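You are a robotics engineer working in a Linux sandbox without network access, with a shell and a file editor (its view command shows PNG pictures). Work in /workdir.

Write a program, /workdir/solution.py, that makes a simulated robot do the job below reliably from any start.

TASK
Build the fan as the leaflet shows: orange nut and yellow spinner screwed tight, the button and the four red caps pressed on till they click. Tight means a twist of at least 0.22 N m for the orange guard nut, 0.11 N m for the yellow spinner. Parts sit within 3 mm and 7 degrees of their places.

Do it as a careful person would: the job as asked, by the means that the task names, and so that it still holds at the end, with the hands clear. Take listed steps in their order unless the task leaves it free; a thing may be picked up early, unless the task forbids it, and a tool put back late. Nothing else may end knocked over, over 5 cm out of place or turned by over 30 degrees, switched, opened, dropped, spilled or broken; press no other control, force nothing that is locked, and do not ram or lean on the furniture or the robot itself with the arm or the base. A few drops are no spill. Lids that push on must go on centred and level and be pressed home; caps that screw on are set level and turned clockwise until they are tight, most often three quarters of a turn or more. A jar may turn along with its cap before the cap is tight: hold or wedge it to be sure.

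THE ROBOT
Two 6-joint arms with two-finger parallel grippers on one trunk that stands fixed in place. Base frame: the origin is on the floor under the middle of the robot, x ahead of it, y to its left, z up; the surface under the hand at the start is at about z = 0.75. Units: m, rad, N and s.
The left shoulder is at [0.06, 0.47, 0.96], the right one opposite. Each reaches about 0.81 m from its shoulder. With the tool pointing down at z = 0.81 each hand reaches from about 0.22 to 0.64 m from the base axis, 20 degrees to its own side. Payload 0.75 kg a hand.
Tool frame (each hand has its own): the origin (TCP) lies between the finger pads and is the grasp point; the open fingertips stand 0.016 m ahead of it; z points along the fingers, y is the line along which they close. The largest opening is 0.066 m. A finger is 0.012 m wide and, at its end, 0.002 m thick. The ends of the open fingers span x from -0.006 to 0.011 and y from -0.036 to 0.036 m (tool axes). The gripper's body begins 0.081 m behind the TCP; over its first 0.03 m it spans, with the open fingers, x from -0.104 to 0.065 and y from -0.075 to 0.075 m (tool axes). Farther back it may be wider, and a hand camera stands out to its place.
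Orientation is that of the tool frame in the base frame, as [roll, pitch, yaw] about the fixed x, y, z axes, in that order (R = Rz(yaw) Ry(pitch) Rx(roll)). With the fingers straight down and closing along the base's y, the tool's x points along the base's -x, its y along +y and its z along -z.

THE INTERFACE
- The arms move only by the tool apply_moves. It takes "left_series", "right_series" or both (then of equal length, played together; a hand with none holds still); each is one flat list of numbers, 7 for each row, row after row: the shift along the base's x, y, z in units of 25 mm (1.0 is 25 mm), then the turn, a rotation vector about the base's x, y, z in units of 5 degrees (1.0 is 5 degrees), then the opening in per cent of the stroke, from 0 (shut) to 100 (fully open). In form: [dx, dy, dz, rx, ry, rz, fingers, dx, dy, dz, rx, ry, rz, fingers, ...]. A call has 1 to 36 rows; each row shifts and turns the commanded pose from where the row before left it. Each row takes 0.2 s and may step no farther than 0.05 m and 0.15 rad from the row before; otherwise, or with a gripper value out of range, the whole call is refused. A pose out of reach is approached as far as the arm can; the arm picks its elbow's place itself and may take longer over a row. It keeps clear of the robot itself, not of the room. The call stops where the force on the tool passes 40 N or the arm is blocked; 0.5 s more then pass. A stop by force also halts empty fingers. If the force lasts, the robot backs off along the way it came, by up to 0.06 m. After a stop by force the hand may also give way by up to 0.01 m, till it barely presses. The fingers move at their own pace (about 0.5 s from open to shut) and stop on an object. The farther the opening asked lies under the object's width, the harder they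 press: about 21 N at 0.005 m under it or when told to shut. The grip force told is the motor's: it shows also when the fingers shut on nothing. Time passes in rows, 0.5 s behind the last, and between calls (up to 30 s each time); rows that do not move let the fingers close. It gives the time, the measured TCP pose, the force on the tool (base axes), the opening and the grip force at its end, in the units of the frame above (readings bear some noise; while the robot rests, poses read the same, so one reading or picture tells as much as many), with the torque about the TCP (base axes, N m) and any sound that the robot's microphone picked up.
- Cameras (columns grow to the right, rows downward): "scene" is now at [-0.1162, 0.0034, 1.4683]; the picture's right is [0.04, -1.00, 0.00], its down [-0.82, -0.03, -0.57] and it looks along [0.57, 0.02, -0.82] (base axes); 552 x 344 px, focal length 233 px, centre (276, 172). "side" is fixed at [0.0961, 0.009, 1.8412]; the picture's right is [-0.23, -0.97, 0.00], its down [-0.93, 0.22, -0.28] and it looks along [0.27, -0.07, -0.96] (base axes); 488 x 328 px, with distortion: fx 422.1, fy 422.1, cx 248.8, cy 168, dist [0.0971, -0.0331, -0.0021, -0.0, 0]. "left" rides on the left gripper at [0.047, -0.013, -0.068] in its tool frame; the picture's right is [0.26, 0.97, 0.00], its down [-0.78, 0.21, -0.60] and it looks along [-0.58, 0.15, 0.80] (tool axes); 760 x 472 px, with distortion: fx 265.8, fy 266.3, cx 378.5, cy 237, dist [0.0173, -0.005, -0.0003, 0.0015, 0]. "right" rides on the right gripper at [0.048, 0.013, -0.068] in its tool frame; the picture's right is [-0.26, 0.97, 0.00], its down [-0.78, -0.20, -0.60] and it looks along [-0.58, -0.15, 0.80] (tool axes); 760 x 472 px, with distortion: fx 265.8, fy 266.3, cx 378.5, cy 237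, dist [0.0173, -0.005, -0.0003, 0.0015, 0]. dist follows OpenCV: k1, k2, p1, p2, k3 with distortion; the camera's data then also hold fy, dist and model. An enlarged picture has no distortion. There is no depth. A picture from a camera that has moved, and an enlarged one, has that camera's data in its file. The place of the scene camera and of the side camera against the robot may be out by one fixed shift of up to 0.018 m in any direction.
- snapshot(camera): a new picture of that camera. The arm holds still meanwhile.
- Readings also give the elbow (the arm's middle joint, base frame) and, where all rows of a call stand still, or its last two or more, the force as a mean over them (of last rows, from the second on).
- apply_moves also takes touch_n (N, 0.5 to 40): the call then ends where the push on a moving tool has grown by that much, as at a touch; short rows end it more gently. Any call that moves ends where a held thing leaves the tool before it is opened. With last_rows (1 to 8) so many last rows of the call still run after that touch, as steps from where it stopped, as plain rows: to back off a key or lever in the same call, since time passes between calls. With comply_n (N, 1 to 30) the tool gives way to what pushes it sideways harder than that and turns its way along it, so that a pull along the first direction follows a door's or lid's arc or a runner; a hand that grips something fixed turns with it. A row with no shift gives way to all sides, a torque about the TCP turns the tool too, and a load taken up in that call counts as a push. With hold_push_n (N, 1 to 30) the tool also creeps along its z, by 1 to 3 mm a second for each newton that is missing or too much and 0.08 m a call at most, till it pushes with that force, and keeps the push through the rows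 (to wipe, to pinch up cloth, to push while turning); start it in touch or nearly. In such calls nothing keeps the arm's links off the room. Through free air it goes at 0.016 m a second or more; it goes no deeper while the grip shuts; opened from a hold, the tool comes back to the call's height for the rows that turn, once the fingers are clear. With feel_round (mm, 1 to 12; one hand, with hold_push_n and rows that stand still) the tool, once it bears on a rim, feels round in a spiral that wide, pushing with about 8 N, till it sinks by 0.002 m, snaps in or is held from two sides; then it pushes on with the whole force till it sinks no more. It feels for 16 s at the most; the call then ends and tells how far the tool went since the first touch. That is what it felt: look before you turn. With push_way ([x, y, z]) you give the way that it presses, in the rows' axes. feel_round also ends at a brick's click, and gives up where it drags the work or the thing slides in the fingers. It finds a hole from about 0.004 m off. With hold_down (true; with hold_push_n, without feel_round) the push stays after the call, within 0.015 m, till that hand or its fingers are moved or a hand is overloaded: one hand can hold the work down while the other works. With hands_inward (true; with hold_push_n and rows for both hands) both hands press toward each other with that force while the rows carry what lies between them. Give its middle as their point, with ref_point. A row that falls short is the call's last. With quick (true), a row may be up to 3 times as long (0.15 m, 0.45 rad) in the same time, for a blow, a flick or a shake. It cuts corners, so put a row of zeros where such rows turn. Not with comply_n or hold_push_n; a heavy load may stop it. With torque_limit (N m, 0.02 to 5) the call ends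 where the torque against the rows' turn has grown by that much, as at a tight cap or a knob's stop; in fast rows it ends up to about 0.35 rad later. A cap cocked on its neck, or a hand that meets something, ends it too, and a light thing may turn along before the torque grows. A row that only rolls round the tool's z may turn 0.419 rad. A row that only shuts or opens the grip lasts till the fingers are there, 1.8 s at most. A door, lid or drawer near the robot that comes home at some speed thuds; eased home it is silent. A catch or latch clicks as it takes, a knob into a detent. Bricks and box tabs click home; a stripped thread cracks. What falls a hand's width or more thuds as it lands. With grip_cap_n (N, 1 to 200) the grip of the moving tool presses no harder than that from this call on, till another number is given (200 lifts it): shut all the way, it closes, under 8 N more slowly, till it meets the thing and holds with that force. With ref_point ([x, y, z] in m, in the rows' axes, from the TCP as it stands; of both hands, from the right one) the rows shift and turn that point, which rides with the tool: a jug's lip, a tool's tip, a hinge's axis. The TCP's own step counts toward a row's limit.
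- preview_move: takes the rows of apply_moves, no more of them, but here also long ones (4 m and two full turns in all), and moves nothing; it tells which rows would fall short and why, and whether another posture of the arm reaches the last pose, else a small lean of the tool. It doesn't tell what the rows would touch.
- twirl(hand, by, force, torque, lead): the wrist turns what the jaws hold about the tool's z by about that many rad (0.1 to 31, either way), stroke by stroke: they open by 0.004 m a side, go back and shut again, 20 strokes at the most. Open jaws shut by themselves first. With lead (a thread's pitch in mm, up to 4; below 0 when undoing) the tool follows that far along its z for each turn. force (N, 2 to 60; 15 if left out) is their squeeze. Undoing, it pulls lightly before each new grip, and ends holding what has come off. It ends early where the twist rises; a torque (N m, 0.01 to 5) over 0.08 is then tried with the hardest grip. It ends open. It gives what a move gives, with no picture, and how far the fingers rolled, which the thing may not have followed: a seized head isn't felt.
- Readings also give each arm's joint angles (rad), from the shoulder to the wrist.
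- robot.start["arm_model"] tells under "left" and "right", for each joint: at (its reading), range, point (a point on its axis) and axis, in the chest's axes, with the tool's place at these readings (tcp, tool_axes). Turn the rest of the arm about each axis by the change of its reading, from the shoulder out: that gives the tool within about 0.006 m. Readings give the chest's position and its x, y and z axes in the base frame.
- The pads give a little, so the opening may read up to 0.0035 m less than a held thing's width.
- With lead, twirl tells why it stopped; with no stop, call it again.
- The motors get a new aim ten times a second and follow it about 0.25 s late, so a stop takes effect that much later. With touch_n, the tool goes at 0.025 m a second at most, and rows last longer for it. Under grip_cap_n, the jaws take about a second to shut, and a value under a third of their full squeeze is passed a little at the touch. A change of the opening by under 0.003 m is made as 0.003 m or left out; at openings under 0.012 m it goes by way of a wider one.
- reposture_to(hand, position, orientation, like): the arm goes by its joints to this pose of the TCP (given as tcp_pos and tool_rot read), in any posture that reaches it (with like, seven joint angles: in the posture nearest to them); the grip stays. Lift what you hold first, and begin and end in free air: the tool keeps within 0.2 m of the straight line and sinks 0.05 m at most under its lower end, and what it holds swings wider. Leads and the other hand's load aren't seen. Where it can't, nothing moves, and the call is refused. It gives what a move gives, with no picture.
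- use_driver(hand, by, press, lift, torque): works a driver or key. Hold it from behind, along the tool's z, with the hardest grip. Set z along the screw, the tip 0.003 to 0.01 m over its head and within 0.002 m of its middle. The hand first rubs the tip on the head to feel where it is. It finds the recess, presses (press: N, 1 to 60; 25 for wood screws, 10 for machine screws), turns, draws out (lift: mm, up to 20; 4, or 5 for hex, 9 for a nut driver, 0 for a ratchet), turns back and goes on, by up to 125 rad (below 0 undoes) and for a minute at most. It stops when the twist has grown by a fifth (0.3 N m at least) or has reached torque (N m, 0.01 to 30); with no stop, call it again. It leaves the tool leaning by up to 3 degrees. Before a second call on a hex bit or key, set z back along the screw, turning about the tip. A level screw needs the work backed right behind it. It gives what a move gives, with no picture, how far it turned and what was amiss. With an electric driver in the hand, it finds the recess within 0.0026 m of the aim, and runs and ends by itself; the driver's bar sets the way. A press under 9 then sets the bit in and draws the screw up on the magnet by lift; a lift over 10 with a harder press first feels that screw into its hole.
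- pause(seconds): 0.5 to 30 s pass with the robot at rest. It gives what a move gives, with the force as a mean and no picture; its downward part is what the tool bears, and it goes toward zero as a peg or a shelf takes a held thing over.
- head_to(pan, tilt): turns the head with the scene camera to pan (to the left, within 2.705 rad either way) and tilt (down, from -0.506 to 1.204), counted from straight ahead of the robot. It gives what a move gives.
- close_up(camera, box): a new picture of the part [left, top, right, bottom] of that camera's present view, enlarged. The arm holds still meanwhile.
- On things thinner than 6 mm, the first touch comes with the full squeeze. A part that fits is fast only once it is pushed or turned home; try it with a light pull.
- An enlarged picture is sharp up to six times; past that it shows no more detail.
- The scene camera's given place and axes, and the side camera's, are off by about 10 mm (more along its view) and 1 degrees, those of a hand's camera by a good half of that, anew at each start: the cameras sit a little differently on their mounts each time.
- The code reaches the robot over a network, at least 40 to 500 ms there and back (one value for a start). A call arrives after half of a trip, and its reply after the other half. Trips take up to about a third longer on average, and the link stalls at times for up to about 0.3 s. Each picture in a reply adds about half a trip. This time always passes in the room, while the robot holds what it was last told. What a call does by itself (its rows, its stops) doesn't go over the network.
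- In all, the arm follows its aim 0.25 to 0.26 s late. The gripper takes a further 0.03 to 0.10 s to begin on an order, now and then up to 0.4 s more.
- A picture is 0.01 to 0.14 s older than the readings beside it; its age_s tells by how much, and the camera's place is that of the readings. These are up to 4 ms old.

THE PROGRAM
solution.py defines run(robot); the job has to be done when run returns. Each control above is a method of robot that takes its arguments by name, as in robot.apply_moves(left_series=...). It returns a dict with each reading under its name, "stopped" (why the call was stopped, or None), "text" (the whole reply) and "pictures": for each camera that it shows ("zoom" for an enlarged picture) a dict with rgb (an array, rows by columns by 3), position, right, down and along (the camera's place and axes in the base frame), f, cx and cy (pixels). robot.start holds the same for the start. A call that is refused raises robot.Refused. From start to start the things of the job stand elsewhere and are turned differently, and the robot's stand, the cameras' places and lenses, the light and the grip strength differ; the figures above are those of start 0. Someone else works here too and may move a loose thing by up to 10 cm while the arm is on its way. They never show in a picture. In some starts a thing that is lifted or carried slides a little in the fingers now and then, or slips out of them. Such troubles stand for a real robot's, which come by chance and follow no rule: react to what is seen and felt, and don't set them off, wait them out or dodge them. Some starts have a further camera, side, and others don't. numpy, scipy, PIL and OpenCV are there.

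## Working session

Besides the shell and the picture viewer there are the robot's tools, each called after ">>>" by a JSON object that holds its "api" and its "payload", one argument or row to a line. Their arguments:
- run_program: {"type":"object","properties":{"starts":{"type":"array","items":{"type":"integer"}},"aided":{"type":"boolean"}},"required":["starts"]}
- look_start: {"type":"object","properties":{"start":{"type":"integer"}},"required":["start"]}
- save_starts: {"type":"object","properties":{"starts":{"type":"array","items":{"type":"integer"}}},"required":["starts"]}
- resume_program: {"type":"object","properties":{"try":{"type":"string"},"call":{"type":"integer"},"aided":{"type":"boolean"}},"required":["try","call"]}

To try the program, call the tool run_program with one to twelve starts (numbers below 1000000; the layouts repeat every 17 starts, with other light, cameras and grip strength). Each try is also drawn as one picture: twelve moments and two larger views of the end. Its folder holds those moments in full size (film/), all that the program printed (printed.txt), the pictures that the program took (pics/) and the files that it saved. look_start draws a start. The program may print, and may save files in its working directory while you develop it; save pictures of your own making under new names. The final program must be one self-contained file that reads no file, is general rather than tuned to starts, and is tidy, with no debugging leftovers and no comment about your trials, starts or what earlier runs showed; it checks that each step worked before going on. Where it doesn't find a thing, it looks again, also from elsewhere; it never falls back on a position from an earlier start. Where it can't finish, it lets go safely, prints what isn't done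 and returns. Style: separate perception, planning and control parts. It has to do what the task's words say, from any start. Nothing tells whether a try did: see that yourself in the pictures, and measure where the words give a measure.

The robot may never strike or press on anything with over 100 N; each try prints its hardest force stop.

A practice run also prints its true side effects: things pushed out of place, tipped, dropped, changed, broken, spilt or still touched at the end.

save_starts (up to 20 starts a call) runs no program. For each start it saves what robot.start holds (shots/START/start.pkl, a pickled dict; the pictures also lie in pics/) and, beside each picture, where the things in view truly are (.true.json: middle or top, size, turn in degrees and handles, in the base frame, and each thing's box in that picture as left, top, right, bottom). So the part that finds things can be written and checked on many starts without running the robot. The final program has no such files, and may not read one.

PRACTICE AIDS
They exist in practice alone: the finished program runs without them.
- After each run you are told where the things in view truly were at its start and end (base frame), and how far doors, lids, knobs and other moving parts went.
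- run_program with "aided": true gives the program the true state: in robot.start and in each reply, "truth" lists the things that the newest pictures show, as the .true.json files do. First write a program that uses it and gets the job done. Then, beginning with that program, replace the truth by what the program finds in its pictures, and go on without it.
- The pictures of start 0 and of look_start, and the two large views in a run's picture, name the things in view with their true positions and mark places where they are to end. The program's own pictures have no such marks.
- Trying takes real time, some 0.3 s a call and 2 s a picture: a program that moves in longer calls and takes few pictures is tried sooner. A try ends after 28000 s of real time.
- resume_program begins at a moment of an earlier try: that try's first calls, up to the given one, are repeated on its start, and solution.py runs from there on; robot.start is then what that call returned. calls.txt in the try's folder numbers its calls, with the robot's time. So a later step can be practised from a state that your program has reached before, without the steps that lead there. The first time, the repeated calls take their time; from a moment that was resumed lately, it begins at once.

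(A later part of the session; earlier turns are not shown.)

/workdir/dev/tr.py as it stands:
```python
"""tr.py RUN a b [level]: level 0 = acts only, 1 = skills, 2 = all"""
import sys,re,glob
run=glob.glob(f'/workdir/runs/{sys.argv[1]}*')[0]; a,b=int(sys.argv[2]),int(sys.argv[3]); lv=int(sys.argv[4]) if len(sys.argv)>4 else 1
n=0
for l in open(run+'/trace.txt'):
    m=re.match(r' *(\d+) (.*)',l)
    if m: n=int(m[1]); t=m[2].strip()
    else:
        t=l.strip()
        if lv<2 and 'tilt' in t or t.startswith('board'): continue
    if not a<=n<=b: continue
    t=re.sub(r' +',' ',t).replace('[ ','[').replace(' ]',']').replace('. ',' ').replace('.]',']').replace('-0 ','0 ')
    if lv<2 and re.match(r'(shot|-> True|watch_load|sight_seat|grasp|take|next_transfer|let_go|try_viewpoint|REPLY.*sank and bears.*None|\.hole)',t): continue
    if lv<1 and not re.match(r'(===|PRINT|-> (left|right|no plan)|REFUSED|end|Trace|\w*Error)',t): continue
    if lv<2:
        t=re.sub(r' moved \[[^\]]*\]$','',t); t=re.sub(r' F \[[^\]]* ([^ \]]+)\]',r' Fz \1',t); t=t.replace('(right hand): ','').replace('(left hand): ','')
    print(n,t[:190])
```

```bash
cd /workdir; cat src/j_station.py dev/wrap.py dev/build.py dev/rep.py dev/sub.py
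```

```text
# ======================================================================================
# Planning: where to build the fan
# ======================================================================================

EDGE_MARGIN = 68 * MM       # how far inside the board's edge the shaft has to stay
SCREW_LOOK = 25 * MM        # how high over its grip the hand looks at a part that it is going to screw on


def screwing_pose(chain, step, foot_place, wrist=0.0):
    """The tool right over a part on the shaft, its fingertips clear of what the part comes down on."""
    point = apply(foot_place, step.home[:3, 3] + (6.5 * MM + FINGER_SECTIONS[-1, 0]) * UP)
    return pose(point, facing(heading(point - chain.shoulder) - wrist))


def screwing_cost(chain, step, foot_place):
    tool = screwing_pose(chain, step, foot_place)
    return float(chain.strain(tool) + chain.strain(lifted(tool, SCREW_LOOK)))


def waypoints(start, end, count):
    return [nudged(start, difference(end, start) * share) for share in np.linspace(0, 1, count)]


def stands_at(world, station):
    motion = difference(station, world.foot.place)
    return length(motion[:3]) < 12 * MM and length(motion[3:]) < 6 * DEG


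def lane_to(world, station):
    """Points that the foot's sole sweeps on its way to a station."""
    sole = FOOT.cloud[FOOT.cloud[:, 2] < 6 * MM][::8]
    return np.vstack([apply(place, sole) for place in waypoints(world.foot.place, station, 6)])


def in_the_way(world, station):
    if stands_at(world, station):
        return []
    lane = cKDTree(lane_to(world, station)[:, :2])
    return [part for part in world.loose if lane.query(part.place[:2, 3])[0] < part.kind.radius + 15 * MM]


def station_cost(chains, world, station, picks):
    """An estimate of what it costs to do the steps that are left with the foot at a station."""
    steps = world.steps_left
    cost = sum(min(screwing_cost(chain, step, station) for chain in chains.values()) for step in steps if step.twist)
    blocking, unused = in_the_way(world, station) if np.isfinite(cost) else [], list(world.loose)
    for step in steps:
        if not np.isfinite(cost):
            break
        seats, options = {side: seat_costs_by_way(chain, step, station) for side, chain in chains.items()}, {}
        for part in (part for part in unused if part.kind is step.kind):
            fetcher = min(chains, key=lambda side: length(part.place[:3, 3] - chains[side].shoulder))
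            relays = [seats[side].min() + RELAY_COST * (1 + 2 * (side != fetcher) + (part.kind not in SMALL))
                      for side in chains]
            overhung = length((part.place - station)[:2, 3]) < 0.14 + part.kind.radius / 2 and step not in STEPS[:2]
            direct = [] if overhung or part in blocking else [(picks[side, part] + seats[side]).min() for side in chains]
            options[part] = min(relays + direct)
        if options:
            part = min(options, key=options.get)
            cost += options[part]
            unused.remove(part)
    motion = difference(station, world.foot.place)
    return cost + RELAY_COST * (not stands_at(world, station)) + 6 * length(motion[:3]) + 2 * length(motion[3:])


def likely_stations(chains, world):
    """Places for the foot that promise well, with the estimates of their costs; its present place comes first."""
    obstacles = Obstacles(World(world.board, Part(FOOT, lifted(world.foot.place, -1.0)), world.loose))
    picks = {(side, part): pick_costs(chain, part.kind, part.place @ holds_of(part.kind)[1], obstacles).min(1)
             for side, chain in chains.items() for part in world.loose}
    here, reach = world.foot.place, BOARD_HALF - EDGE_MARGIN
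    grid = np.stack(np.meshgrid(np.linspace(-1, 1, 13), np.linspace(-1, 1, 45), [0]), -1).reshape(-1, 3)
    points = [point for point in apply(world.board, grid * np.r_[reach, 0]) if length(point - here[:3, 3]) < 0.3]
    stations = [pose(point, rot_z(heading(here[:3, 0]) + turn * 18 * DEG)) for point in points for turn in range(-2, 3)]
    costs = [station_cost(chains, world, station, picks) for station in stations]
    likely = [(station_cost(chains, world, here, picks), here)]
    for index in np.argsort(costs):
        if all(length(difference(stations[index], other) * [1, 1, 1, 0, 0, 0.05]) > 35 * MM for _, other in likely[1:]):
            likely.append((costs[index], stations[index]))
    return [(cost, station) for cost, station in likely[:9] if np.isfinite(cost)]


def handle_of(world):
    """The part by which the fan can be drawn along, if there is one."""
    last = world.fan[-1]
    return world.foot if last.kind in (FOOT, BUTTON, REAR) else last if last.kind in (NUT, SPINNER) else None


def plan_drag(chains, world, station):
    """How to draw the fan to a station, or else as far towards it as one hold allows."""
    handle = handle_of(world)
    kind, (tilts, holds) = handle.kind, holds_of(handle.kind)
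    obstacles, here = Obstacles(world), world.foot.place
    tools = handle.place @ holds
    starts = {side: pick_costs(chain, kind, tools, obstacles) + tilt_cost(tilts)[:, None]
              for side, chain in chains.items()}
    for share in (1.0, 0.7, 0.5, 0.3):
        motion, plans = nudged(here, difference(station, here) * share) @ inverse(here), []
        for side, chain in chains.items():
            costs = starts[side] + chain.strain(lifted(motion @ tools, 25 * MM)) + chain.strain(lifted(tools, 25 * MM))
            costs[np.abs(chain.solve(motion @ tools) - chain.solve(tools)).max(-1) > 2] = np.inf
            best = np.unravel_index(np.argmin(costs), costs.shape)
            plans.append(Transfer(costs[best], side, handle, holds[best], motion @ handle.place))
        if cheapest(plans).part:
            return cheapest(plans)
    return NO_TRANSFER


def plan_clearing(chains, world, station):
    """A relay for a part that is in the foot's way or hard to fit from where it is; none when nothing is left."""
    blocking, lane = in_the_way(world, station), [lane_to(world, station)]
    for part in sorted(world.loose, key=lambda part: part.kind.radius):
        cost = np.inf if part in blocking else Prospect(chains, world, part, station).cost(part.place)
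        if cost > RELAY_COST:
            plan = (plan_relay if np.isfinite(cost) else plan_fetching)(chains, world, part, station, lane)
            if plan.cost + 1 < cost:
                return plan
    return NO_TRANSFER


def plan_next(chains, world, station):
    """The next transfer of the job. Parts are laid out before the rear guard goes on and before the fan is moved."""
    step, there = world.steps_left[0], stands_at(world, station)
    parts = [part for part in world.loose if part.kind is step.kind]
    fitting = plan_fitting(chains, world, parts, step)
    if step.kind is BUTTON and fitting.cost < 2.5:
        return fitting
    if step.kind is REAR or not there:
        plan = plan_clearing(chains, world, station)
        if plan.part:
            return plan
    if not there:
        return NO_TRANSFER if in_the_way(world, station) else plan_drag(chains, world, station)
    return fitting if fitting.part else cheapest(plan_fetching(chains, world, part, station) for part in parts)


def rehearse(chains, world, station, limit):
    """Plans the rest of the job on a copy of the world. Gives its cost, in which steps left undone weigh heavily."""
    world, cost = world.copy(), 0.0
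    while world.steps_left and cost < limit:
        plan = plan_next(chains, world, station)
        if not plan.part:
            break
        if plan.step:
            plan.part.place = world.seat(plan.step)
            world.fit(plan.part, plan.step)
        elif plan.part in world.fan:
            world.move_fan(plan.spot @ inverse(plan.part.place))
        else:
            plan.part.place = settled(plan.part.kind, plan.spot)
        cost += plan.cost if plan.step else RELAY_COST + plan.cost / 2
    return cost + 100 * len(world.steps_left)


def plan_station(chains, world):
    """Where the foot should stand for the rest of the job, which may be where it is."""
    best, least = world.foot.place, np.inf
    for estimate, station in likely_stations(chains, world) if handle_of(world) else []:
        if estimate + 4 < least:
            cost = rehearse(chains, world, station, min(least, 100))
            if cost < least:
                best, least = station, cost
    return best


# ---------------------------------------------------------------- development wrapper
import pickle, sys, time, base64, zlib, traceback, re
np.set_printoptions(precision=1, suppress=True, linewidth=200)
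KINDS = {k.name: k for k in (FOOT, REAR, FRONT, PROPELLER, NUT, SPINNER, BUTTON, CAP)}
TRUE_NAMES = {'foot': 'fan foot with motor', 'rear guard': 'rear guard', 'front guard': 'front guard', 'propeller': 'blue propeller',
              'nut': 'orange guard nut', 'spinner': 'yellow spinner', 'button': 'black push button', 'cap': 'red guard cap'}
RESUME = @RESUME@
STOP = @STOP@
class D:
    calls = []; shots = []; states = []; lines = []; pics = 0; job = None; truth = []; n0 = 0; depth = 0; t0 = time.time(); setbacks = 0
_print = print
def note(*a):
    D.lines.append('%4d %s' % (D.n0 + len(D.calls), '  ' * D.depth + ' '.join(str(x) for x in a)))
def print(*a):
    D.setbacks += 'Setback' in str(a[0]); note('PRINT', *a); _print(D.n0 + len(D.calls), *a)
def dump_world(w):
    if w is None: return None
    return dict(board=w.board, foot=w.foot.place, loose=[(p.kind.name, p.place) for p in w.loose], fitted=[(STEPS.index(s), p.place) for s, p in w.fitted.items()])
def load_world(d):
    return World(d['board'], Part(FOOT, d['foot']), [Part(KINDS[n], p) for n, p in d['loose']], {STEPS[i]: Part(STEPS[i].kind, p) for i, p in d['fitted']})
def dump_lens(l): return l and dict(told=l.told, errors=l.errors.copy(), gains=l.gains)
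def dump_job(j):
    return dict(call=D.n0 + len(D.calls), world=dump_world(j.world), scene=dump_lens(j.scene), station=j.station, surveyed=j.surveyed,
                pending=j.pending and STEPS.index(j.pending), fast=j.fast, start=D.start,
                load=j.load and dict(side=j.load.arm.side, kind=j.load.kind.name, held=j.load.held, origin=j.load.origin),
                arms={s: dict(lens=dump_lens(a.lens), aim=a.aim, aim_known=a.aim_known, lead=a.lead, sag=a.sag, fingers=a.fingers) for s, a in j.arms.items()},
                readings={k: v for k, v in j.link.readings.items() if k not in ('pictures', 'truth', 'text')})
def load_job(robot, d):
    j = Job.__new__(Job); j.link = Link(robot); j.link.readings = d['readings']; j.arms = {}
    for s, v in d['arms'].items():
        a = j.arms[s] = Arm.__new__(Arm); a.link, a.side, a.chain = j.link, s, Chain(d['start'], s)
        a.lens = Lens(v['lens']['told'], a.chain); a.lens.errors, a.lens.gains = v['lens']['errors'], v['lens']['gains']
        for k in ('aim', 'aim_known', 'lead', 'sag', 'fingers'): setattr(a, k, v[k])
    j.chains = {s: a.chain for s, a in j.arms.items()}
    j.scene = Lens(d['scene']['told']); j.scene.errors, j.scene.gains = d['scene']['errors'], d['scene']['gains']
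    j.world = d['world'] and load_world(d['world']); j.station, j.surveyed = d['station'], d['surveyed']; j.pending = None if d.get('pending') is None else STEPS[d['pending']]; j.fast = d.get('fast')
    if d['load']:
        l = d['load']; j.load = Load(j.arms[l['side']], Part(KINDS[l['kind']], j.arms[l['side']].tool @ l['held']), l['held'], l['origin'])
    return j
def patch(owner, name):
    def deco(f):
        old = owner[name] if isinstance(owner, dict) else getattr(owner, name)
        new = lambda *a, **k: f(old, *a, **k)
        if isinstance(owner, dict): owner[name] = new
        else: setattr(owner, name, new)
    return deco
G = globals()
@patch(Link, 'call')
def _(old, s, name, **k):
    try: r = old(s, name, **k)
    except Setback as e:
        note('REFUSED', name, e); raise
    D.calls.append((name, k, {a: b for a, b in r.items() if a not in ('pictures',)}))
    D.pics += len(r.get('pictures') or {})
    if r.get('truth') is not None and name in ('snapshot',): D.truth = r['truth']
    if r.get('stopped') or r.get('heard'): note('REPLY', re.sub('stopped in row|the commanded pose.*', '', str(r.get('stopped'))), r.get('heard'))
    return r
def versus(kind, place):
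    best = None
    for t in D.truth:
        if t['name'] == TRUE_NAMES.get(kind.name):
            c = middle_of(kind, place) if kind is not FOOT else apply(place, [.0293, 0, .078])
            e = (c - t['centre']) * 1e3
            if best is None or length(e) < length(best[0]): best = e, t
    return '' if best is None else 'err %s tilt %s' % (best[0], best[1].get('tilt'))
def show(kind, p): return '%s %s tilt %.1f yaw %.1f %s' % (kind.name, p[:3, 3] * 1e3, tilt_of(p) / DEG, heading(p[:3, 0]) / DEG, versus(kind, p))
D.quiet = False
@patch(G, 'measure')
def _(old, shot, kind, guess, *a, **k):
    f = old(shot, kind, guess, *a, **k)
    if not D.quiet: note('. %.2f/%d' % (f.share, f.count), show(kind, f.place), 'moved', difference(f.place, guess) * [1e3, 1e3, 1e3, 57.3, 57.3, 57.3])
    return f
@patch(G, 'settle_small')
def _(old, shot, kind, *a):
    q, D.quiet = D.quiet, True; f = old(shot, kind, *a); D.quiet = q
    note('.s %.2f/%d' % (f.share, f.count), show(kind, f.place)); return f
@patch(G, 'hole_contrast')
def _(old, *a):
    r = old(*a); note('.hole %.2f' % r); return r
@patch(G, 'sight_fingers')
def _(old, *a):
    r = old(*a); note('.fingers', r and '%.2f/%d' % (r.fit.share, r.fit.count)); return r
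@patch(Crew, 'shoot')
def _(old, s, camera, lens, subjects=(), opening=None):
    first = D.pics; shot = old(s, camera, lens, subjects, opening)
    note('shot', len(D.shots), camera, len(shot.views))
    D.shots.append(dict(camera=camera, first=first, count=len(shot.views), opening=opening, state=dump_job(s), stack=[f.name for f in traceback.extract_stack() if f.name not in ('_', '<lambda>')][-5:]))
    return shot
def brief(x):
    if isinstance(x, Transfer):
        return 'no plan' if not x.part else '%s %s tilt %.0f cost %.1f %s' % (x.side, show(x.part.kind, x.part.place), angle_between(x.hold[:3, 2], -UP) / DEG * np.sign(-x.hold[2, 0] + 1e-9), x.cost,
            'step %d' % STEPS.index(x.step) if x.step else 'to %s' % (x.spot[:3, 3] * 1e3))
    if isinstance(x, Step): return x.kind.name
    if isinstance(x, Arm): return x.side
    if isinstance(x, Part): return x.kind.name
    if isinstance(x, (float, np.floating)): return '%.4f' % x
    if isinstance(x, np.ndarray): return str(x[:3, 3] * 1e3) if x.shape == (4, 4) else str(x * 1e3) if x.size < 7 else ''
    if isinstance(x, (tuple,)): return ' '.join(map(brief, x))
    return '' if isinstance(x, (Shot, list, World, dict)) else str(x)
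def trace(owner, name, after=None):
    @patch(owner, name)
    def _(old, s, *a, **k):
        note(name, *map(brief, a)); D.depth += 1; t = time.process_time()
        try: r = old(s, *a, **k)
        finally: D.depth -= 1
        if r is not None or after: note(' ->', brief(r), after(s, *a) if after else '', '(%.0fs)' % (time.process_time() - t) if time.process_time() - t > 3 else '')
        return r
for n in 'grasp take set_down drag bring_home insert height_on_seat centre_over screw_on push_on let_go sight_seat recover put_back next_transfer try_viewpoint'.split(): trace(Job, n)
trace(Job, 'watch_load', lambda s, *a: 'held %s %s o %.1f' % (s.load.held[:3, 3] * 1e3, s.load.held[:3, 2] / DEG, s.load.arm.opening * 1e3))
trace(Job, 'survey', lambda s: '\n      '.join([''] + [show(p.kind, p.place) for p in s.world.parts] + ['board %s %.1f' % (s.world.board[:3, 3] * 1e3, heading(s.world.board[:3, 0]) / DEG)]))
trace(Job, 'calibrate_arm', lambda s, a, *_: '%s %s scene %s' % (a.lens.errors[:3] * 1e3, a.lens.errors[3:] / DEG, s.scene.errors[:6] * [1e3, 1e3, 1e3, 57, 57, 57]))
for n in ('run_down', 'tighten'): trace(Job, n, lambda s, a, *_: 'twist %.2f q6 %.2f' % (a.twist, a.angles[5]))
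@patch(Arm, 'push')
def _(old, s, *a, **k):
    before = s.tool; old(s, *a, **k); t = s.link.readings['text']; note('push', *a, k, 'moved', difference(s.tool, before) * [1e3, 1e3, 1e3, 57, 57, 57], 'F', np.array(s.reading('ft_force')), re.findall('first touch: (.*)', t))
trace(G, 'plan_station')
@patch(Arm, 'creep')
def _(old, s, target, point=np.zeros(3), *a, **k):
    r = old(s, target, point, *a, **k); note('creep left %.1f miss %s turn %s F %s' % (r * 1e3, s.miss(target, point) * 1e3, difference(target, s.tool)[3:] / DEG, np.array(s.reading('ft_force')))); return r
@patch(Arm, 'shut')
def _(old, s, *a):
    before = s.tool; old(s, *a); note('shut %.1f moved %s' % (s.opening * 1e3, (s.tool - before)[:3, 3] * 1e3))
class Halt(BaseException): pass
@patch(Job, 'act')
def _(old, s):
    D.states.append(dump_job(s)); note('=== act', len(D.states) - 1, 'cpu %.0f wall %.0f' % (time.process_time(), time.time() - D.t0)); save()
    if STOP and eval(STOP): raise Halt
    return old(s)
@patch(Job, '__init__')
def _(old, s, robot):
    if RESUME:
        d = pickle.loads(zlib.decompress(base64.b64decode(RESUME))); D.start, D.n0 = d['start'], d['call']; s.__dict__ = load_job(robot, d).__dict__; s.begin = lambda: None
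    else:
        D.start = {k: robot.start[k] for k in ('arm_model', 'chest position', 'chest axes')}; old(s, robot)
    D.job = s
def save():
    open('trace.txt', 'w').write('\n'.join(D.lines) + '\n')
    pickle.dump(dict(n0=D.n0, calls=D.calls, shots=D.shots, states=D.states), open('log.pkl', 'wb'))
_run = run
def run(robot):
    try: _run(robot)
    except Halt: _print('halted')
    except Exception: note(traceback.format_exc()); _print(traceback.format_exc()[-700:])
    finally:
        note('end cpu %.0f wall %.0f' % (time.process_time(), time.time() - D.t0)); save(); _print('calls', len(D.calls), 'cpu %.0f wall %.0f' % (time.process_time(), time.time() - D.t0))
"""build.py [final] | [stop=EXPR] [resume=RUN:ACT] [extra=FILE]"""
import sys,glob,pickle,base64,zlib,re
o=dict(a.split('=',1) for a in sys.argv[1:] if '=' in a)
s='\n\n\n'.join(open(f).read().strip('\n') for f in sorted(glob.glob('/workdir/src/[a-z]_*.py')))+'\n'
if 'final' not in sys.argv:
    r=None
    if 'resume' in o:
        run,k=o['resume'].split(':'); L=pickle.load(open(glob.glob(f'/workdir/runs/{run}*')[0]+'/log.pkl','rb')); d=L['shots'][int(k[1:])]['state'] if k[0]=='s' else L['states'][int(k)]; r=base64.b64encode(zlib.compress(pickle.dumps(d))).decode(); print('resume at call',d['call'])
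    s+=open('/workdir/dev/wrap.py').read().replace('@RESUME@',repr(r)).replace('@STOP@',repr(o.get('stop')))
    if 'extra' in o: s+=open(o['extra']).read()
compile(s,'solution.py','exec'); open('/workdir/solution.py','w').write(s); print(len(s.split('\n')),'lines')
"""Replays shots of a run offline."""
exec(open('/workdir/dev/off.py').read())
_w=open('/workdir/dev/wrap.py').read()
exec(_w[_w.index('KINDS ='):_w.index('RESUME =')]); exec(_w[_w.index('def load_world'):_w.index('def dump_lens')]); exec(_w[_w.index('def load_job'):_w.index('def patch')])
class Rb: start={}
class Run:
    def __init__(s,name):
        s.dir=glob.glob(f'/workdir/runs/{name}*')[0]; s.L=pickle.load(open(s.dir+'/log.pkl','rb'))
        s.files=[f for f in sorted(glob.glob(s.dir+'/pics/*.png'),key=lambda f:(int(os.path.basename(f).split('_')[0]),f)) if not os.path.basename(f).startswith('000_')]
        s.n0=s.L.get('n0',0)
    def index(s,call): return min(range(len(s.L['shots'])),key=lambda i:abs(s.L['shots'][i]['state']['call']-call))
    def pic(s,k):
        f=s.files[k]; d=json.load(open(f[:-4]+'.json')); d['rgb']=cv2.imread(f)[:,:,::-1]; return d
    def shot(s,call):
        d=s.L['shots'][s.index(call)]; j=load_job(Rb,d['state']); lens=j.scene if d['camera']=='scene' else j.arms[d['camera']].lens
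        return j,lens.shot([View(s.pic(d['first']+k),lens.gains) for k in range(d['count'])],d['opening'])
    def after(s,call):
        c=s.L['shots'][s.index(call)]['state']['call']
        return load_job(Rb,min([d for d in s.L['states']+[x['state'] for x in s.L['shots']] if d['call']>=c and d is not s.L['shots'][s.index(call)]['state']],key=lambda d:d['call']))
    def truth(s,call):
        for n,k,r in s.L['calls'][:call-s.n0][::-1]:
            if n=='snapshot' and r.get('truth'): return r['truth']
def overlay(shot,parts,v=-1,scale=1,others=()):
    view=shot.views[v]; items=[]
    for p in parts:
        pl=inverse(shot.camera)@p.place; o=outline_of(view,p.kind.mesh,pl,shot.bodies([q for q in [*parts,*others] if q is not p]))
        if len(o.edges)<3: continue
        pts,px,n=o.locate(p.kind.mesh,pl); span=int(np.clip(.6*MM*view.f/np.median(pts[:,2]),2,70)); off,clear=find_edges(o,px,n,span)
        good=(clear>.3)&(np.abs(off)<3*np.hypot(.35,.07*MM*view.f/pts[:,2])); items+=[(px[good],(0,255,0)),(px[~good],(255,0,255))]
    return draw(view,items,scale)
def sub(f,*pairs):
    f='/workdir/'+(f if '.' in f else 'src/'+f+'.py'); s=open(f).read()
    for a,b in pairs:
        if isinstance(a,tuple):
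            i=s.index(a[0]); j=s.index(a[1],i) if a[1] else len(s); s=s[:i]+b+s[j:]
        else:
            assert a in s,(f,a); s=s.replace(a,b)
    open(f,'w').write(s)
```

```bash
cd /workdir; cat src/d_kin.py; python dev/tr.py 054_start0 690 790 | cut -c1-220 | head -90
```

```text
# ======================================================================================
# Kinematics
# ======================================================================================

DOWN = np.diag([-1.0, 1.0, -1.0])
DECK_EDGE = np.array([0.151, 0.813])        # x and z of the front edge of the deck on which the arms stand
# Balls around the hand that the robot keeps off its deck: x, y and z in the tool frame, and the radius.
HAND_BALLS = np.array([(0, 35, 16, 40), (0, -35, 16, 40), (0, 70, -70, 38), (0, -70, -70, 38), (60, 0, -70, 36),
                       (-80, 0, -100, 57), (0, 0, -170, 66)]) * MM


def facing(yaw, tilt=0.0):
    """A tool rotation: fingers down and leaning by tilt towards the heading yaw, closing across it."""
    return rot_z(yaw) @ rot_y(-tilt) @ DOWN


def deck_room(tools):
    """How far the hand keeps from the deck at a tool pose, or at each of an array of them."""
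    centres = tools[..., ::2, :3] @ HAND_BALLS[:, :3].T + tools[..., ::2, 3:]
    return (np.linalg.norm(np.maximum(centres - DECK_EDGE[:, None], 0), axis=-2) - HAND_BALLS[:, 3]).min(-1)


class Chain:
    """One arm: waist, shoulder, elbow and a three-axis wrist. With all joints at zero it points up."""
    MOVING = [0, 1, 3, 4, 5, 6]

    def __init__(self, start, side):
        model = start["arm_model"][side]
        chest = pose(start["chest position"], np.array(start["chest axes"]).T)
        _, self.shoulder, elbow, _, wrist, _ = apply(chest, np.array(model["point"])[self.MOVING])
        self.limits = np.array(model["range"])[self.MOVING]
        self.upper, self.fore = length(elbow - self.shoulder), length(wrist - elbow)
        self.hand = length(apply(chest, model["tcp"]) - wrist)
        out = level(heading(wrist - self.shoulder))
        self.crank = np.arctan2((elbow - self.shoulder) @ out, elbow[2] - self.shoulder[2]) - model["at"][1]
        self.first_tool = chest @ pose(model["tcp"], Rotation.from_matrix(np.array(model["tool_axes"]).T).as_matrix())
        axes = np.array(model["axis"])[self.MOVING] @ chest[:3, :3].T
        self.signs = np.sign(np.sum(axes * self.jacobian(self.solve(self.first_tool))[3:].T, 1))

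    def joints(self, q):
        """The places of the elbow and the wrist."""
        out = level(q[0])
        elbow = self.shoulder + self.upper * (np.sin(q[1] + self.crank) * out + np.cos(q[1] + self.crank) * UP)
        return elbow, elbow + self.fore * (np.sin(q[1] + q[2]) * out + np.cos(q[1] + q[2]) * UP)

    def forward(self, q):
        rotation = rot_z(q[0]) @ rot_y(q[1] + q[2]) @ rot_z(q[3]) @ rot_y(q[4]) @ rot_z(q[5])
        return pose(self.joints(q)[1] + self.hand * rotation[:, 2], rotation)

    def jacobian(self, q, point=np.zeros(3)):
        """How each joint shifts a point that rides with the tool, and turns the tool."""
        elbow, wrist = self.joints(q)
        tool, forearm = self.forward(q), rot_z(q[0]) @ rot_y(q[1] + q[2]) @ rot_z(q[3])
        across = level(q[0] + np.pi / 2)
        axes = np.array([UP, across, across, forearm[:, 2], forearm[:, 1], tool[:3, 2]])
        levers = apply(tool, point) - np.array([self.shoulder, self.shoulder, elbow, wrist, wrist, wrist])
        return np.vstack([np.cross(axes, levers).T, axes.T])

    def lever(self, q):
        """How far out from the shoulder the arm's weight hangs."""
        return (np.mean(self.joints(q), 0) - self.shoulder) @ level(q[0])

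    def sag(self, q):
        """How far each joint's aim lies from it under the arm's weight."""
        return np.array([0, -58 * self.lever(q), -11, 0, 0, 0]) * 1e-3

    def slack(self, q):
        """How far friction lets each joint trail its aim."""
        return np.array([4.5, 3 + 30 * abs(self.lever(q)), 6, 3.5, 3, 5]) * 1e-3

    def to_wrist(self, tools):
        return tools[..., :3, 3] - self.hand * tools[..., :3, 2] - self.shoulder

    def spare(self, tools):
        """How much farther the arm could stretch than a tool pose, or each of an array of them, asks."""
        return self.upper + self.fore - np.linalg.norm(self.to_wrist(tools), axis=-1)

    def solve(self, tools):
        """The joint angles for tool poses, elbow up; a pose out of reach gives the stretched arm."""
        x, y, z = np.moveaxis(self.to_wrist(tools), -1, 0)
        waist = np.arctan2(y, x)
        bend = np.arccos(np.clip((x * x + y * y + z * z - self.upper ** 2 - self.fore ** 2)
                                 / (2 * self.upper * self.fore), -1, 1))
        lean = (np.arctan2(np.hypot(x, y), z)
                - np.arctan2(self.fore * np.sin(bend), self.upper + self.fore * np.cos(bend)))
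        cw, sw, cp, sp = np.cos(waist), np.sin(waist), np.cos(lean + bend), np.sin(lean + bend)
        forearm = np.stack([cw * cp, sw * cp, -sp, -sw, cw, 0 * cw, cw * sp, sw * sp, cp], -1)
        w = forearm.reshape(*waist.shape, 3, 3) @ tools[..., :3, :3]
        return np.stack([waist, lean - self.crank, bend + self.crank, np.arctan2(w[..., 1, 2], w[..., 0, 2]),
                         np.arccos(np.clip(w[..., 2, 2], -1, 1)), np.arctan2(w[..., 2, 1], -w[..., 2, 0])], -1)

    def strain(self, tools):
        """A cost for tool poses that grows towards the arm's limits and is infinite beyond them."""
        q, spare, room = self.solve(tools), self.spare(tools), deck_room(tools)
        play = np.minimum(q - self.limits[:, 0], self.limits[:, 1] - q).min(-1)
        within = (play > 0.05) & (spare > 8 * MM) & (room > 10 * MM) & (q[..., 4] > 0.3) & (np.abs(q[..., 3]) < 2.4)
        cost = (1.5 * shortfall(spare, 40 * MM) ** 2 + 2 * shortfall(play, 0.25) ** 2 + shortfall(room, 30 * MM)
                + 4 * shortfall(q[..., 4], 0.8) ** 2 + 0.35 * q[..., 3] ** 2 + 0.03 * q[..., 5] ** 2)
        return np.where(within, cost, np.inf)

    def drawn_in(self, tool, spare=12 * MM):
        """A tool pose, brought towards the shoulder as far as the reach asks."""
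        while self.spare(tool) < spare and length(self.to_wrist(tool)[:2]) > 0.1:
            tool = shifted(tool, -3 * MM * level(heading(self.to_wrist(tool))))
        return tool
692 === act 15 cpu 73 wall 817
692 height_on_seat spinner
694  0.93/364 rear guard [397.5 -35.2 849] tilt 0.7 yaw -159.3 err [2.6 5.5 -3.5] tilt 0
694  0.73/239 spinner [397.3 -35.1 899.4] tilt 0.8 yaw -157.8 err [2.2 6.1 -3] tilt 0
694 -> -0.0004
694 === act 16 cpu 73 wall 819
694 -> right front guard [478.3 -372.7 758.3] tilt 0.2 yaw 73.8 err [7.2 5.4 1.3] tilt 0 tilt 8 cost 1.0 step 5
696  0.61/255 front guard [478.1 -372.1 758.6] tilt 0.2 yaw 73.8 err [7 6 1.6] tilt 0
696  0.61/254 front guard [478.1 -372.1 758.6] tilt 0.2 yaw 73.8 err [7 6 1.6] tilt 0
701 creep left 0.7 miss [1.5 0.7 -0.4] turn [0 0 -0.1] Fz 2.7
702 shut 38.5
705  0.66/203 front guard [476.8 -373.3 804.4] tilt 0.0 yaw 73.8 err [6.8 6.7 1.4] tilt 0
705  0.66/203 front guard [476.8 -373.3 804.4] tilt 0.0 yaw 73.8 err [6.8 6.7 1.4] tilt 0
705 -> held [8.9 0.1 62.1] [-7.8 0 -56.8] o 38.5
705 bring_home front guard
707  0.66/202 front guard [397.8 -37.5 957.5] tilt 0.9 yaw 110.3 err [1.7 6 -1.5] tilt 1
707  0.66/202 front guard [397.8 -37.5 957.5] tilt 0.9 yaw 110.3 err [1.7 6 -1.5] tilt 1
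707 -> held [9 0.1 62.1] [-7.8 0 -56.8] o 38.5
707  0.47/117 rear guard [397.5 -35 847.7] tilt 0.3 yaw -158.8 err [2.5 6.1 -4.5] tilt 0
708 insert front guard [0 0 0]
715 creep left 0.1 miss [0.1 0.6 -0.1] turn [-0.4 0.1 0.2] Fz 2.5
716  0.66/188 front guard [397.9 -35.5 916.6] tilt 0.1 yaw 110.5 err [1.9 5.5 -1.4] tilt 0
716  0.66/188 front guard [397.9 -35.5 916.6] tilt 0.1 yaw 110.5 err [1.9 5.5 -1.4] tilt 0
716 -> held [9 0.1 62.1] [-7.9 -0.1 -56.8] o 38.5
716  0.09/18 rear guard [396.3 -33.7 851] tilt 0.1 yaw -158.7 err [1.3 7.3 -0.2] tilt 0
716  0.05/12 rear guard [417.3 -20.7 850.4] tilt 0.1 yaw -166.5 err [22.3 20.3 -2.2] tilt 0
716  0.07/16 rear guard [453.2 2.1 851.7] tilt 0.1 yaw 166.2 err [58.3 43 -0.9] tilt 0
716 PRINT Setback: the fan is not where it was.
716 recover
719 === act 17 cpu 75 wall 842
719 put_back
719 set_down [478.1 -372.1 758.6] [0.2 -0.3 62.8]
721  0.65/211 front guard [481.6 -376.2 789.3] tilt 0.6 yaw 71.1 err [6.4 6.1 1.3] tilt 1
721  0.65/211 front guard [481.6 -376.2 789.3] tilt 0.6 yaw 71.1 err [6.4 6.1 1.3] tilt 1
721 -> held [10.2 0.2 67.5] [-8.2 -0.1 -56.7] o 38.5
726 creep left -0.4 miss [0.5 0.1 0.4] turn [-0.4 0.2 -0] Fz 2.2
727 push 2 {} moved [1.3 -0.1 -2.4 0.1 -0.3 -0] Fz 5 []
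732  0.57/232 front guard [479.1 -372.2 758.5] tilt 0.1 yaw 70.8 err [7.1 5.9 1.5] tilt 0
732  0.57/232 front guard [479.1 -372.2 758.5] tilt 0.1 yaw 70.8 err [7.1 5.9 1.5] tilt 0
732 === act 18 cpu 75 wall 854
732 survey
738  0.41/31 cap [280.7 -140.2 750] tilt 24.4 yaw -161.4 err [6.5 4.2 0.2] tilt 90
738  1.00/69 cap [395.3 -228.6 757.3] tilt 1.0 yaw -0.0 err [5.3 4.3 0.3] tilt 0
738  1.00/41 cap [320.1 -285.9 757.1] tilt 0.6 yaw 0.0 err [6.1 3 0.1] tilt 0
738  0.95/41 cap [318.6 -367.1 756.9] tilt 0.2 yaw 0.0 err [7.6 2.9 -0.1] tilt 0
738  0.55/334 front guard [479.5 -372.6 757.8] tilt 0.1 yaw 70.9 err [7.4 5.4 0.8] tilt 0
738  0.44/364 rear guard [400.6 -29 851.9] tilt 0.4 yaw -157.9 err [5.8 12.1 0.7] tilt 0
738 .s 0.87/50 cap [287.6 -145.2 758.4] tilt 88.8 yaw 157.8 err [3.6 3.2 0.5] tilt 90
738 -> None
741 .s 0.80/234 cap [273.1 -145 757.7] tilt 86.0 yaw -31.0 err [7 1.6 0.3] tilt 90
741  0.84/190 cap [288 -144.9 757.1] tilt 90.3 yaw -86.8 err [4.1 3.6 -0.9] tilt 90
744 .s 0.82/244 cap [273.4 -144.7 757.8] tilt 85.2 yaw -9.4 err [7.3 1.7 0.6] tilt 90
744  0.85/211 cap [289.7 -146.8 758.7] tilt 92.5 yaw -7.1 err [5.7 2.2 0.3] tilt 90
744 === act 19 cpu 79 wall 867
744 plan_station
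744 -> [402.1 -29.5 742.3] (51s)
744 -> right front guard [479.1 -372.2 758.5] tilt 0.1 yaw 70.8 err [7.1 5.9 1.5] tilt 0 tilt 15 cost 1.2 step 5 (53s)
747  0.59/245 front guard [478.8 -372.1 758.4] tilt 0.3 yaw 70.8 err [6.7 6 1.4] tilt 0
747  0.59/244 front guard [478.8 -372.1 758.4] tilt 0.3 yaw 70.8 err [6.7 6 1.4] tilt 0
753 creep left -0.2 miss [-0.6 0.5 -0] turn [0.4 0.1 0] Fz 3.4
754 shut 38.5
757  0.66/201 front guard [478.7 -372.2 804.1] tilt 0.2 yaw 70.6 err [6.6 6.7 1.1] tilt 0
757  0.66/200 front guard [478.7 -372.2 804.1] tilt 0.2 yaw 70.6 err [6.7 6.7 1.1] tilt 0
757 -> held [17.5 0.3 60.2] [-15.2 -0.3 -55.2] o 38.5
757 bring_home front guard
759  0.63/196 front guard [404.1 -35.1 1001.7] tilt 4.2 yaw -156.5 err [2.2 6 -1.4] tilt 4
759  0.63/197 front guard [404.1 -35.1 1001.7] tilt 4.2 yaw -156.5 err [2.2 6 -1.4] tilt 4
759 -> held [18.5 0.3 63.8] [-15 -0.2 -55.3] o 38.5
759  0.02/4 rear guard [400.9 -28 852.4] tilt 0.0 yaw -155.9 err [5.9 13 4] tilt 0
759  0.46/75 rear guard [397 -35.5 851.2] tilt 0.2 yaw -158.9 err [2 5.6 -1.4] tilt 0
760 insert front guard [0 0 0]
768 creep left 23.0 miss [-1.3 1.1 -23] turn [-0.3 0.6 0.2] Fz 3.8
769  0.64/154 front guard [395.6 -36.4 954.8] tilt 0.8 yaw -159.0 err [2.2 5.5 -1.2] tilt 1
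769  0.64/153 front guard [395.6 -36.4 954.8] tilt 0.8 yaw -159.0 err [2.2 5.5 -1.2] tilt 1
769 -> held [18.4 0.3 63.9] [-14.9 -0.3 -55.3] o 38.5
769  0.03/5 rear guard [396.5 -36.2 851.7] tilt 0.2 yaw -149.9 err [1.6 5 8.3] tilt 0
769  0.48/13 rear guard [393.8 -40.3 852.6] tilt 0.1 yaw -156.3 err [-1.2 0.8 -0] tilt 0
770 creep left -4.3 miss [-4.9 -1.3 4.3] turn [0.6 -0.4 1.7] Fz 2.5
771 push 4.0 0.4 {'feel_round': 4.0} moved [-1.9 2.7 -37.5 1.9 -1.3 -0.1] Fz 1.8 ['[-0.0014, 0.0032, -0.0056]']
771 -> -0.0271
775 === act 20 cpu 134 wall 963
775 height_on_seat front guard
776  0.01/2 rear guard [394.5 -39.8 852.1] tilt 0.1 yaw -142.7 err [-0.6 1.2 21.5] tilt 0
776  0.00/0 rear guard [396.3 -37.8 852] tilt 0.0 yaw -157.4 err [1.3 3.2 -0.6] tilt 0
776  0.00/0 rear guard [396.3 -37.8 852] tilt 0.0 yaw -157.7 err [1.3 3.2 -0.6] tilt 0
776 PRINT Setback: the fan is not where it was.
776 recover
776 === act 21 cpu 134 wall 964
776 survey
782  1.00/69 cap [395.4 -228.5 757.3] tilt 0.9 yaw 0.0 err [5.4 4.3 0.3] tilt 0
```

```bash
cd /workdir; cat dev/view.py; python dev/view.py 054_start0:707:0 054_start0:716:0
```

```text
"""view.py RUN:call[:view[:a|b]] ... ; a = state after"""
exec(open('/workdir/dev/rep.py').read()); ims=[]
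for a in sys.argv[1:]:
    a=a.split(':'); r=Run(a[0]); j,shot=r.shot(int(a[1])); w=j if a[-1]=='b' else r.after(int(a[1])); parts=list(w.world.parts)
    if j.load: parts=[p for p in parts if length((p.place-j.load.part.place)[:3,3])>.01]+[j.load.part]
    ims.append(overlay(shot,parts,int(a[2]) if len(a)>2 else -1))
montage(ims,2 if len(ims)>1 else 1)
```

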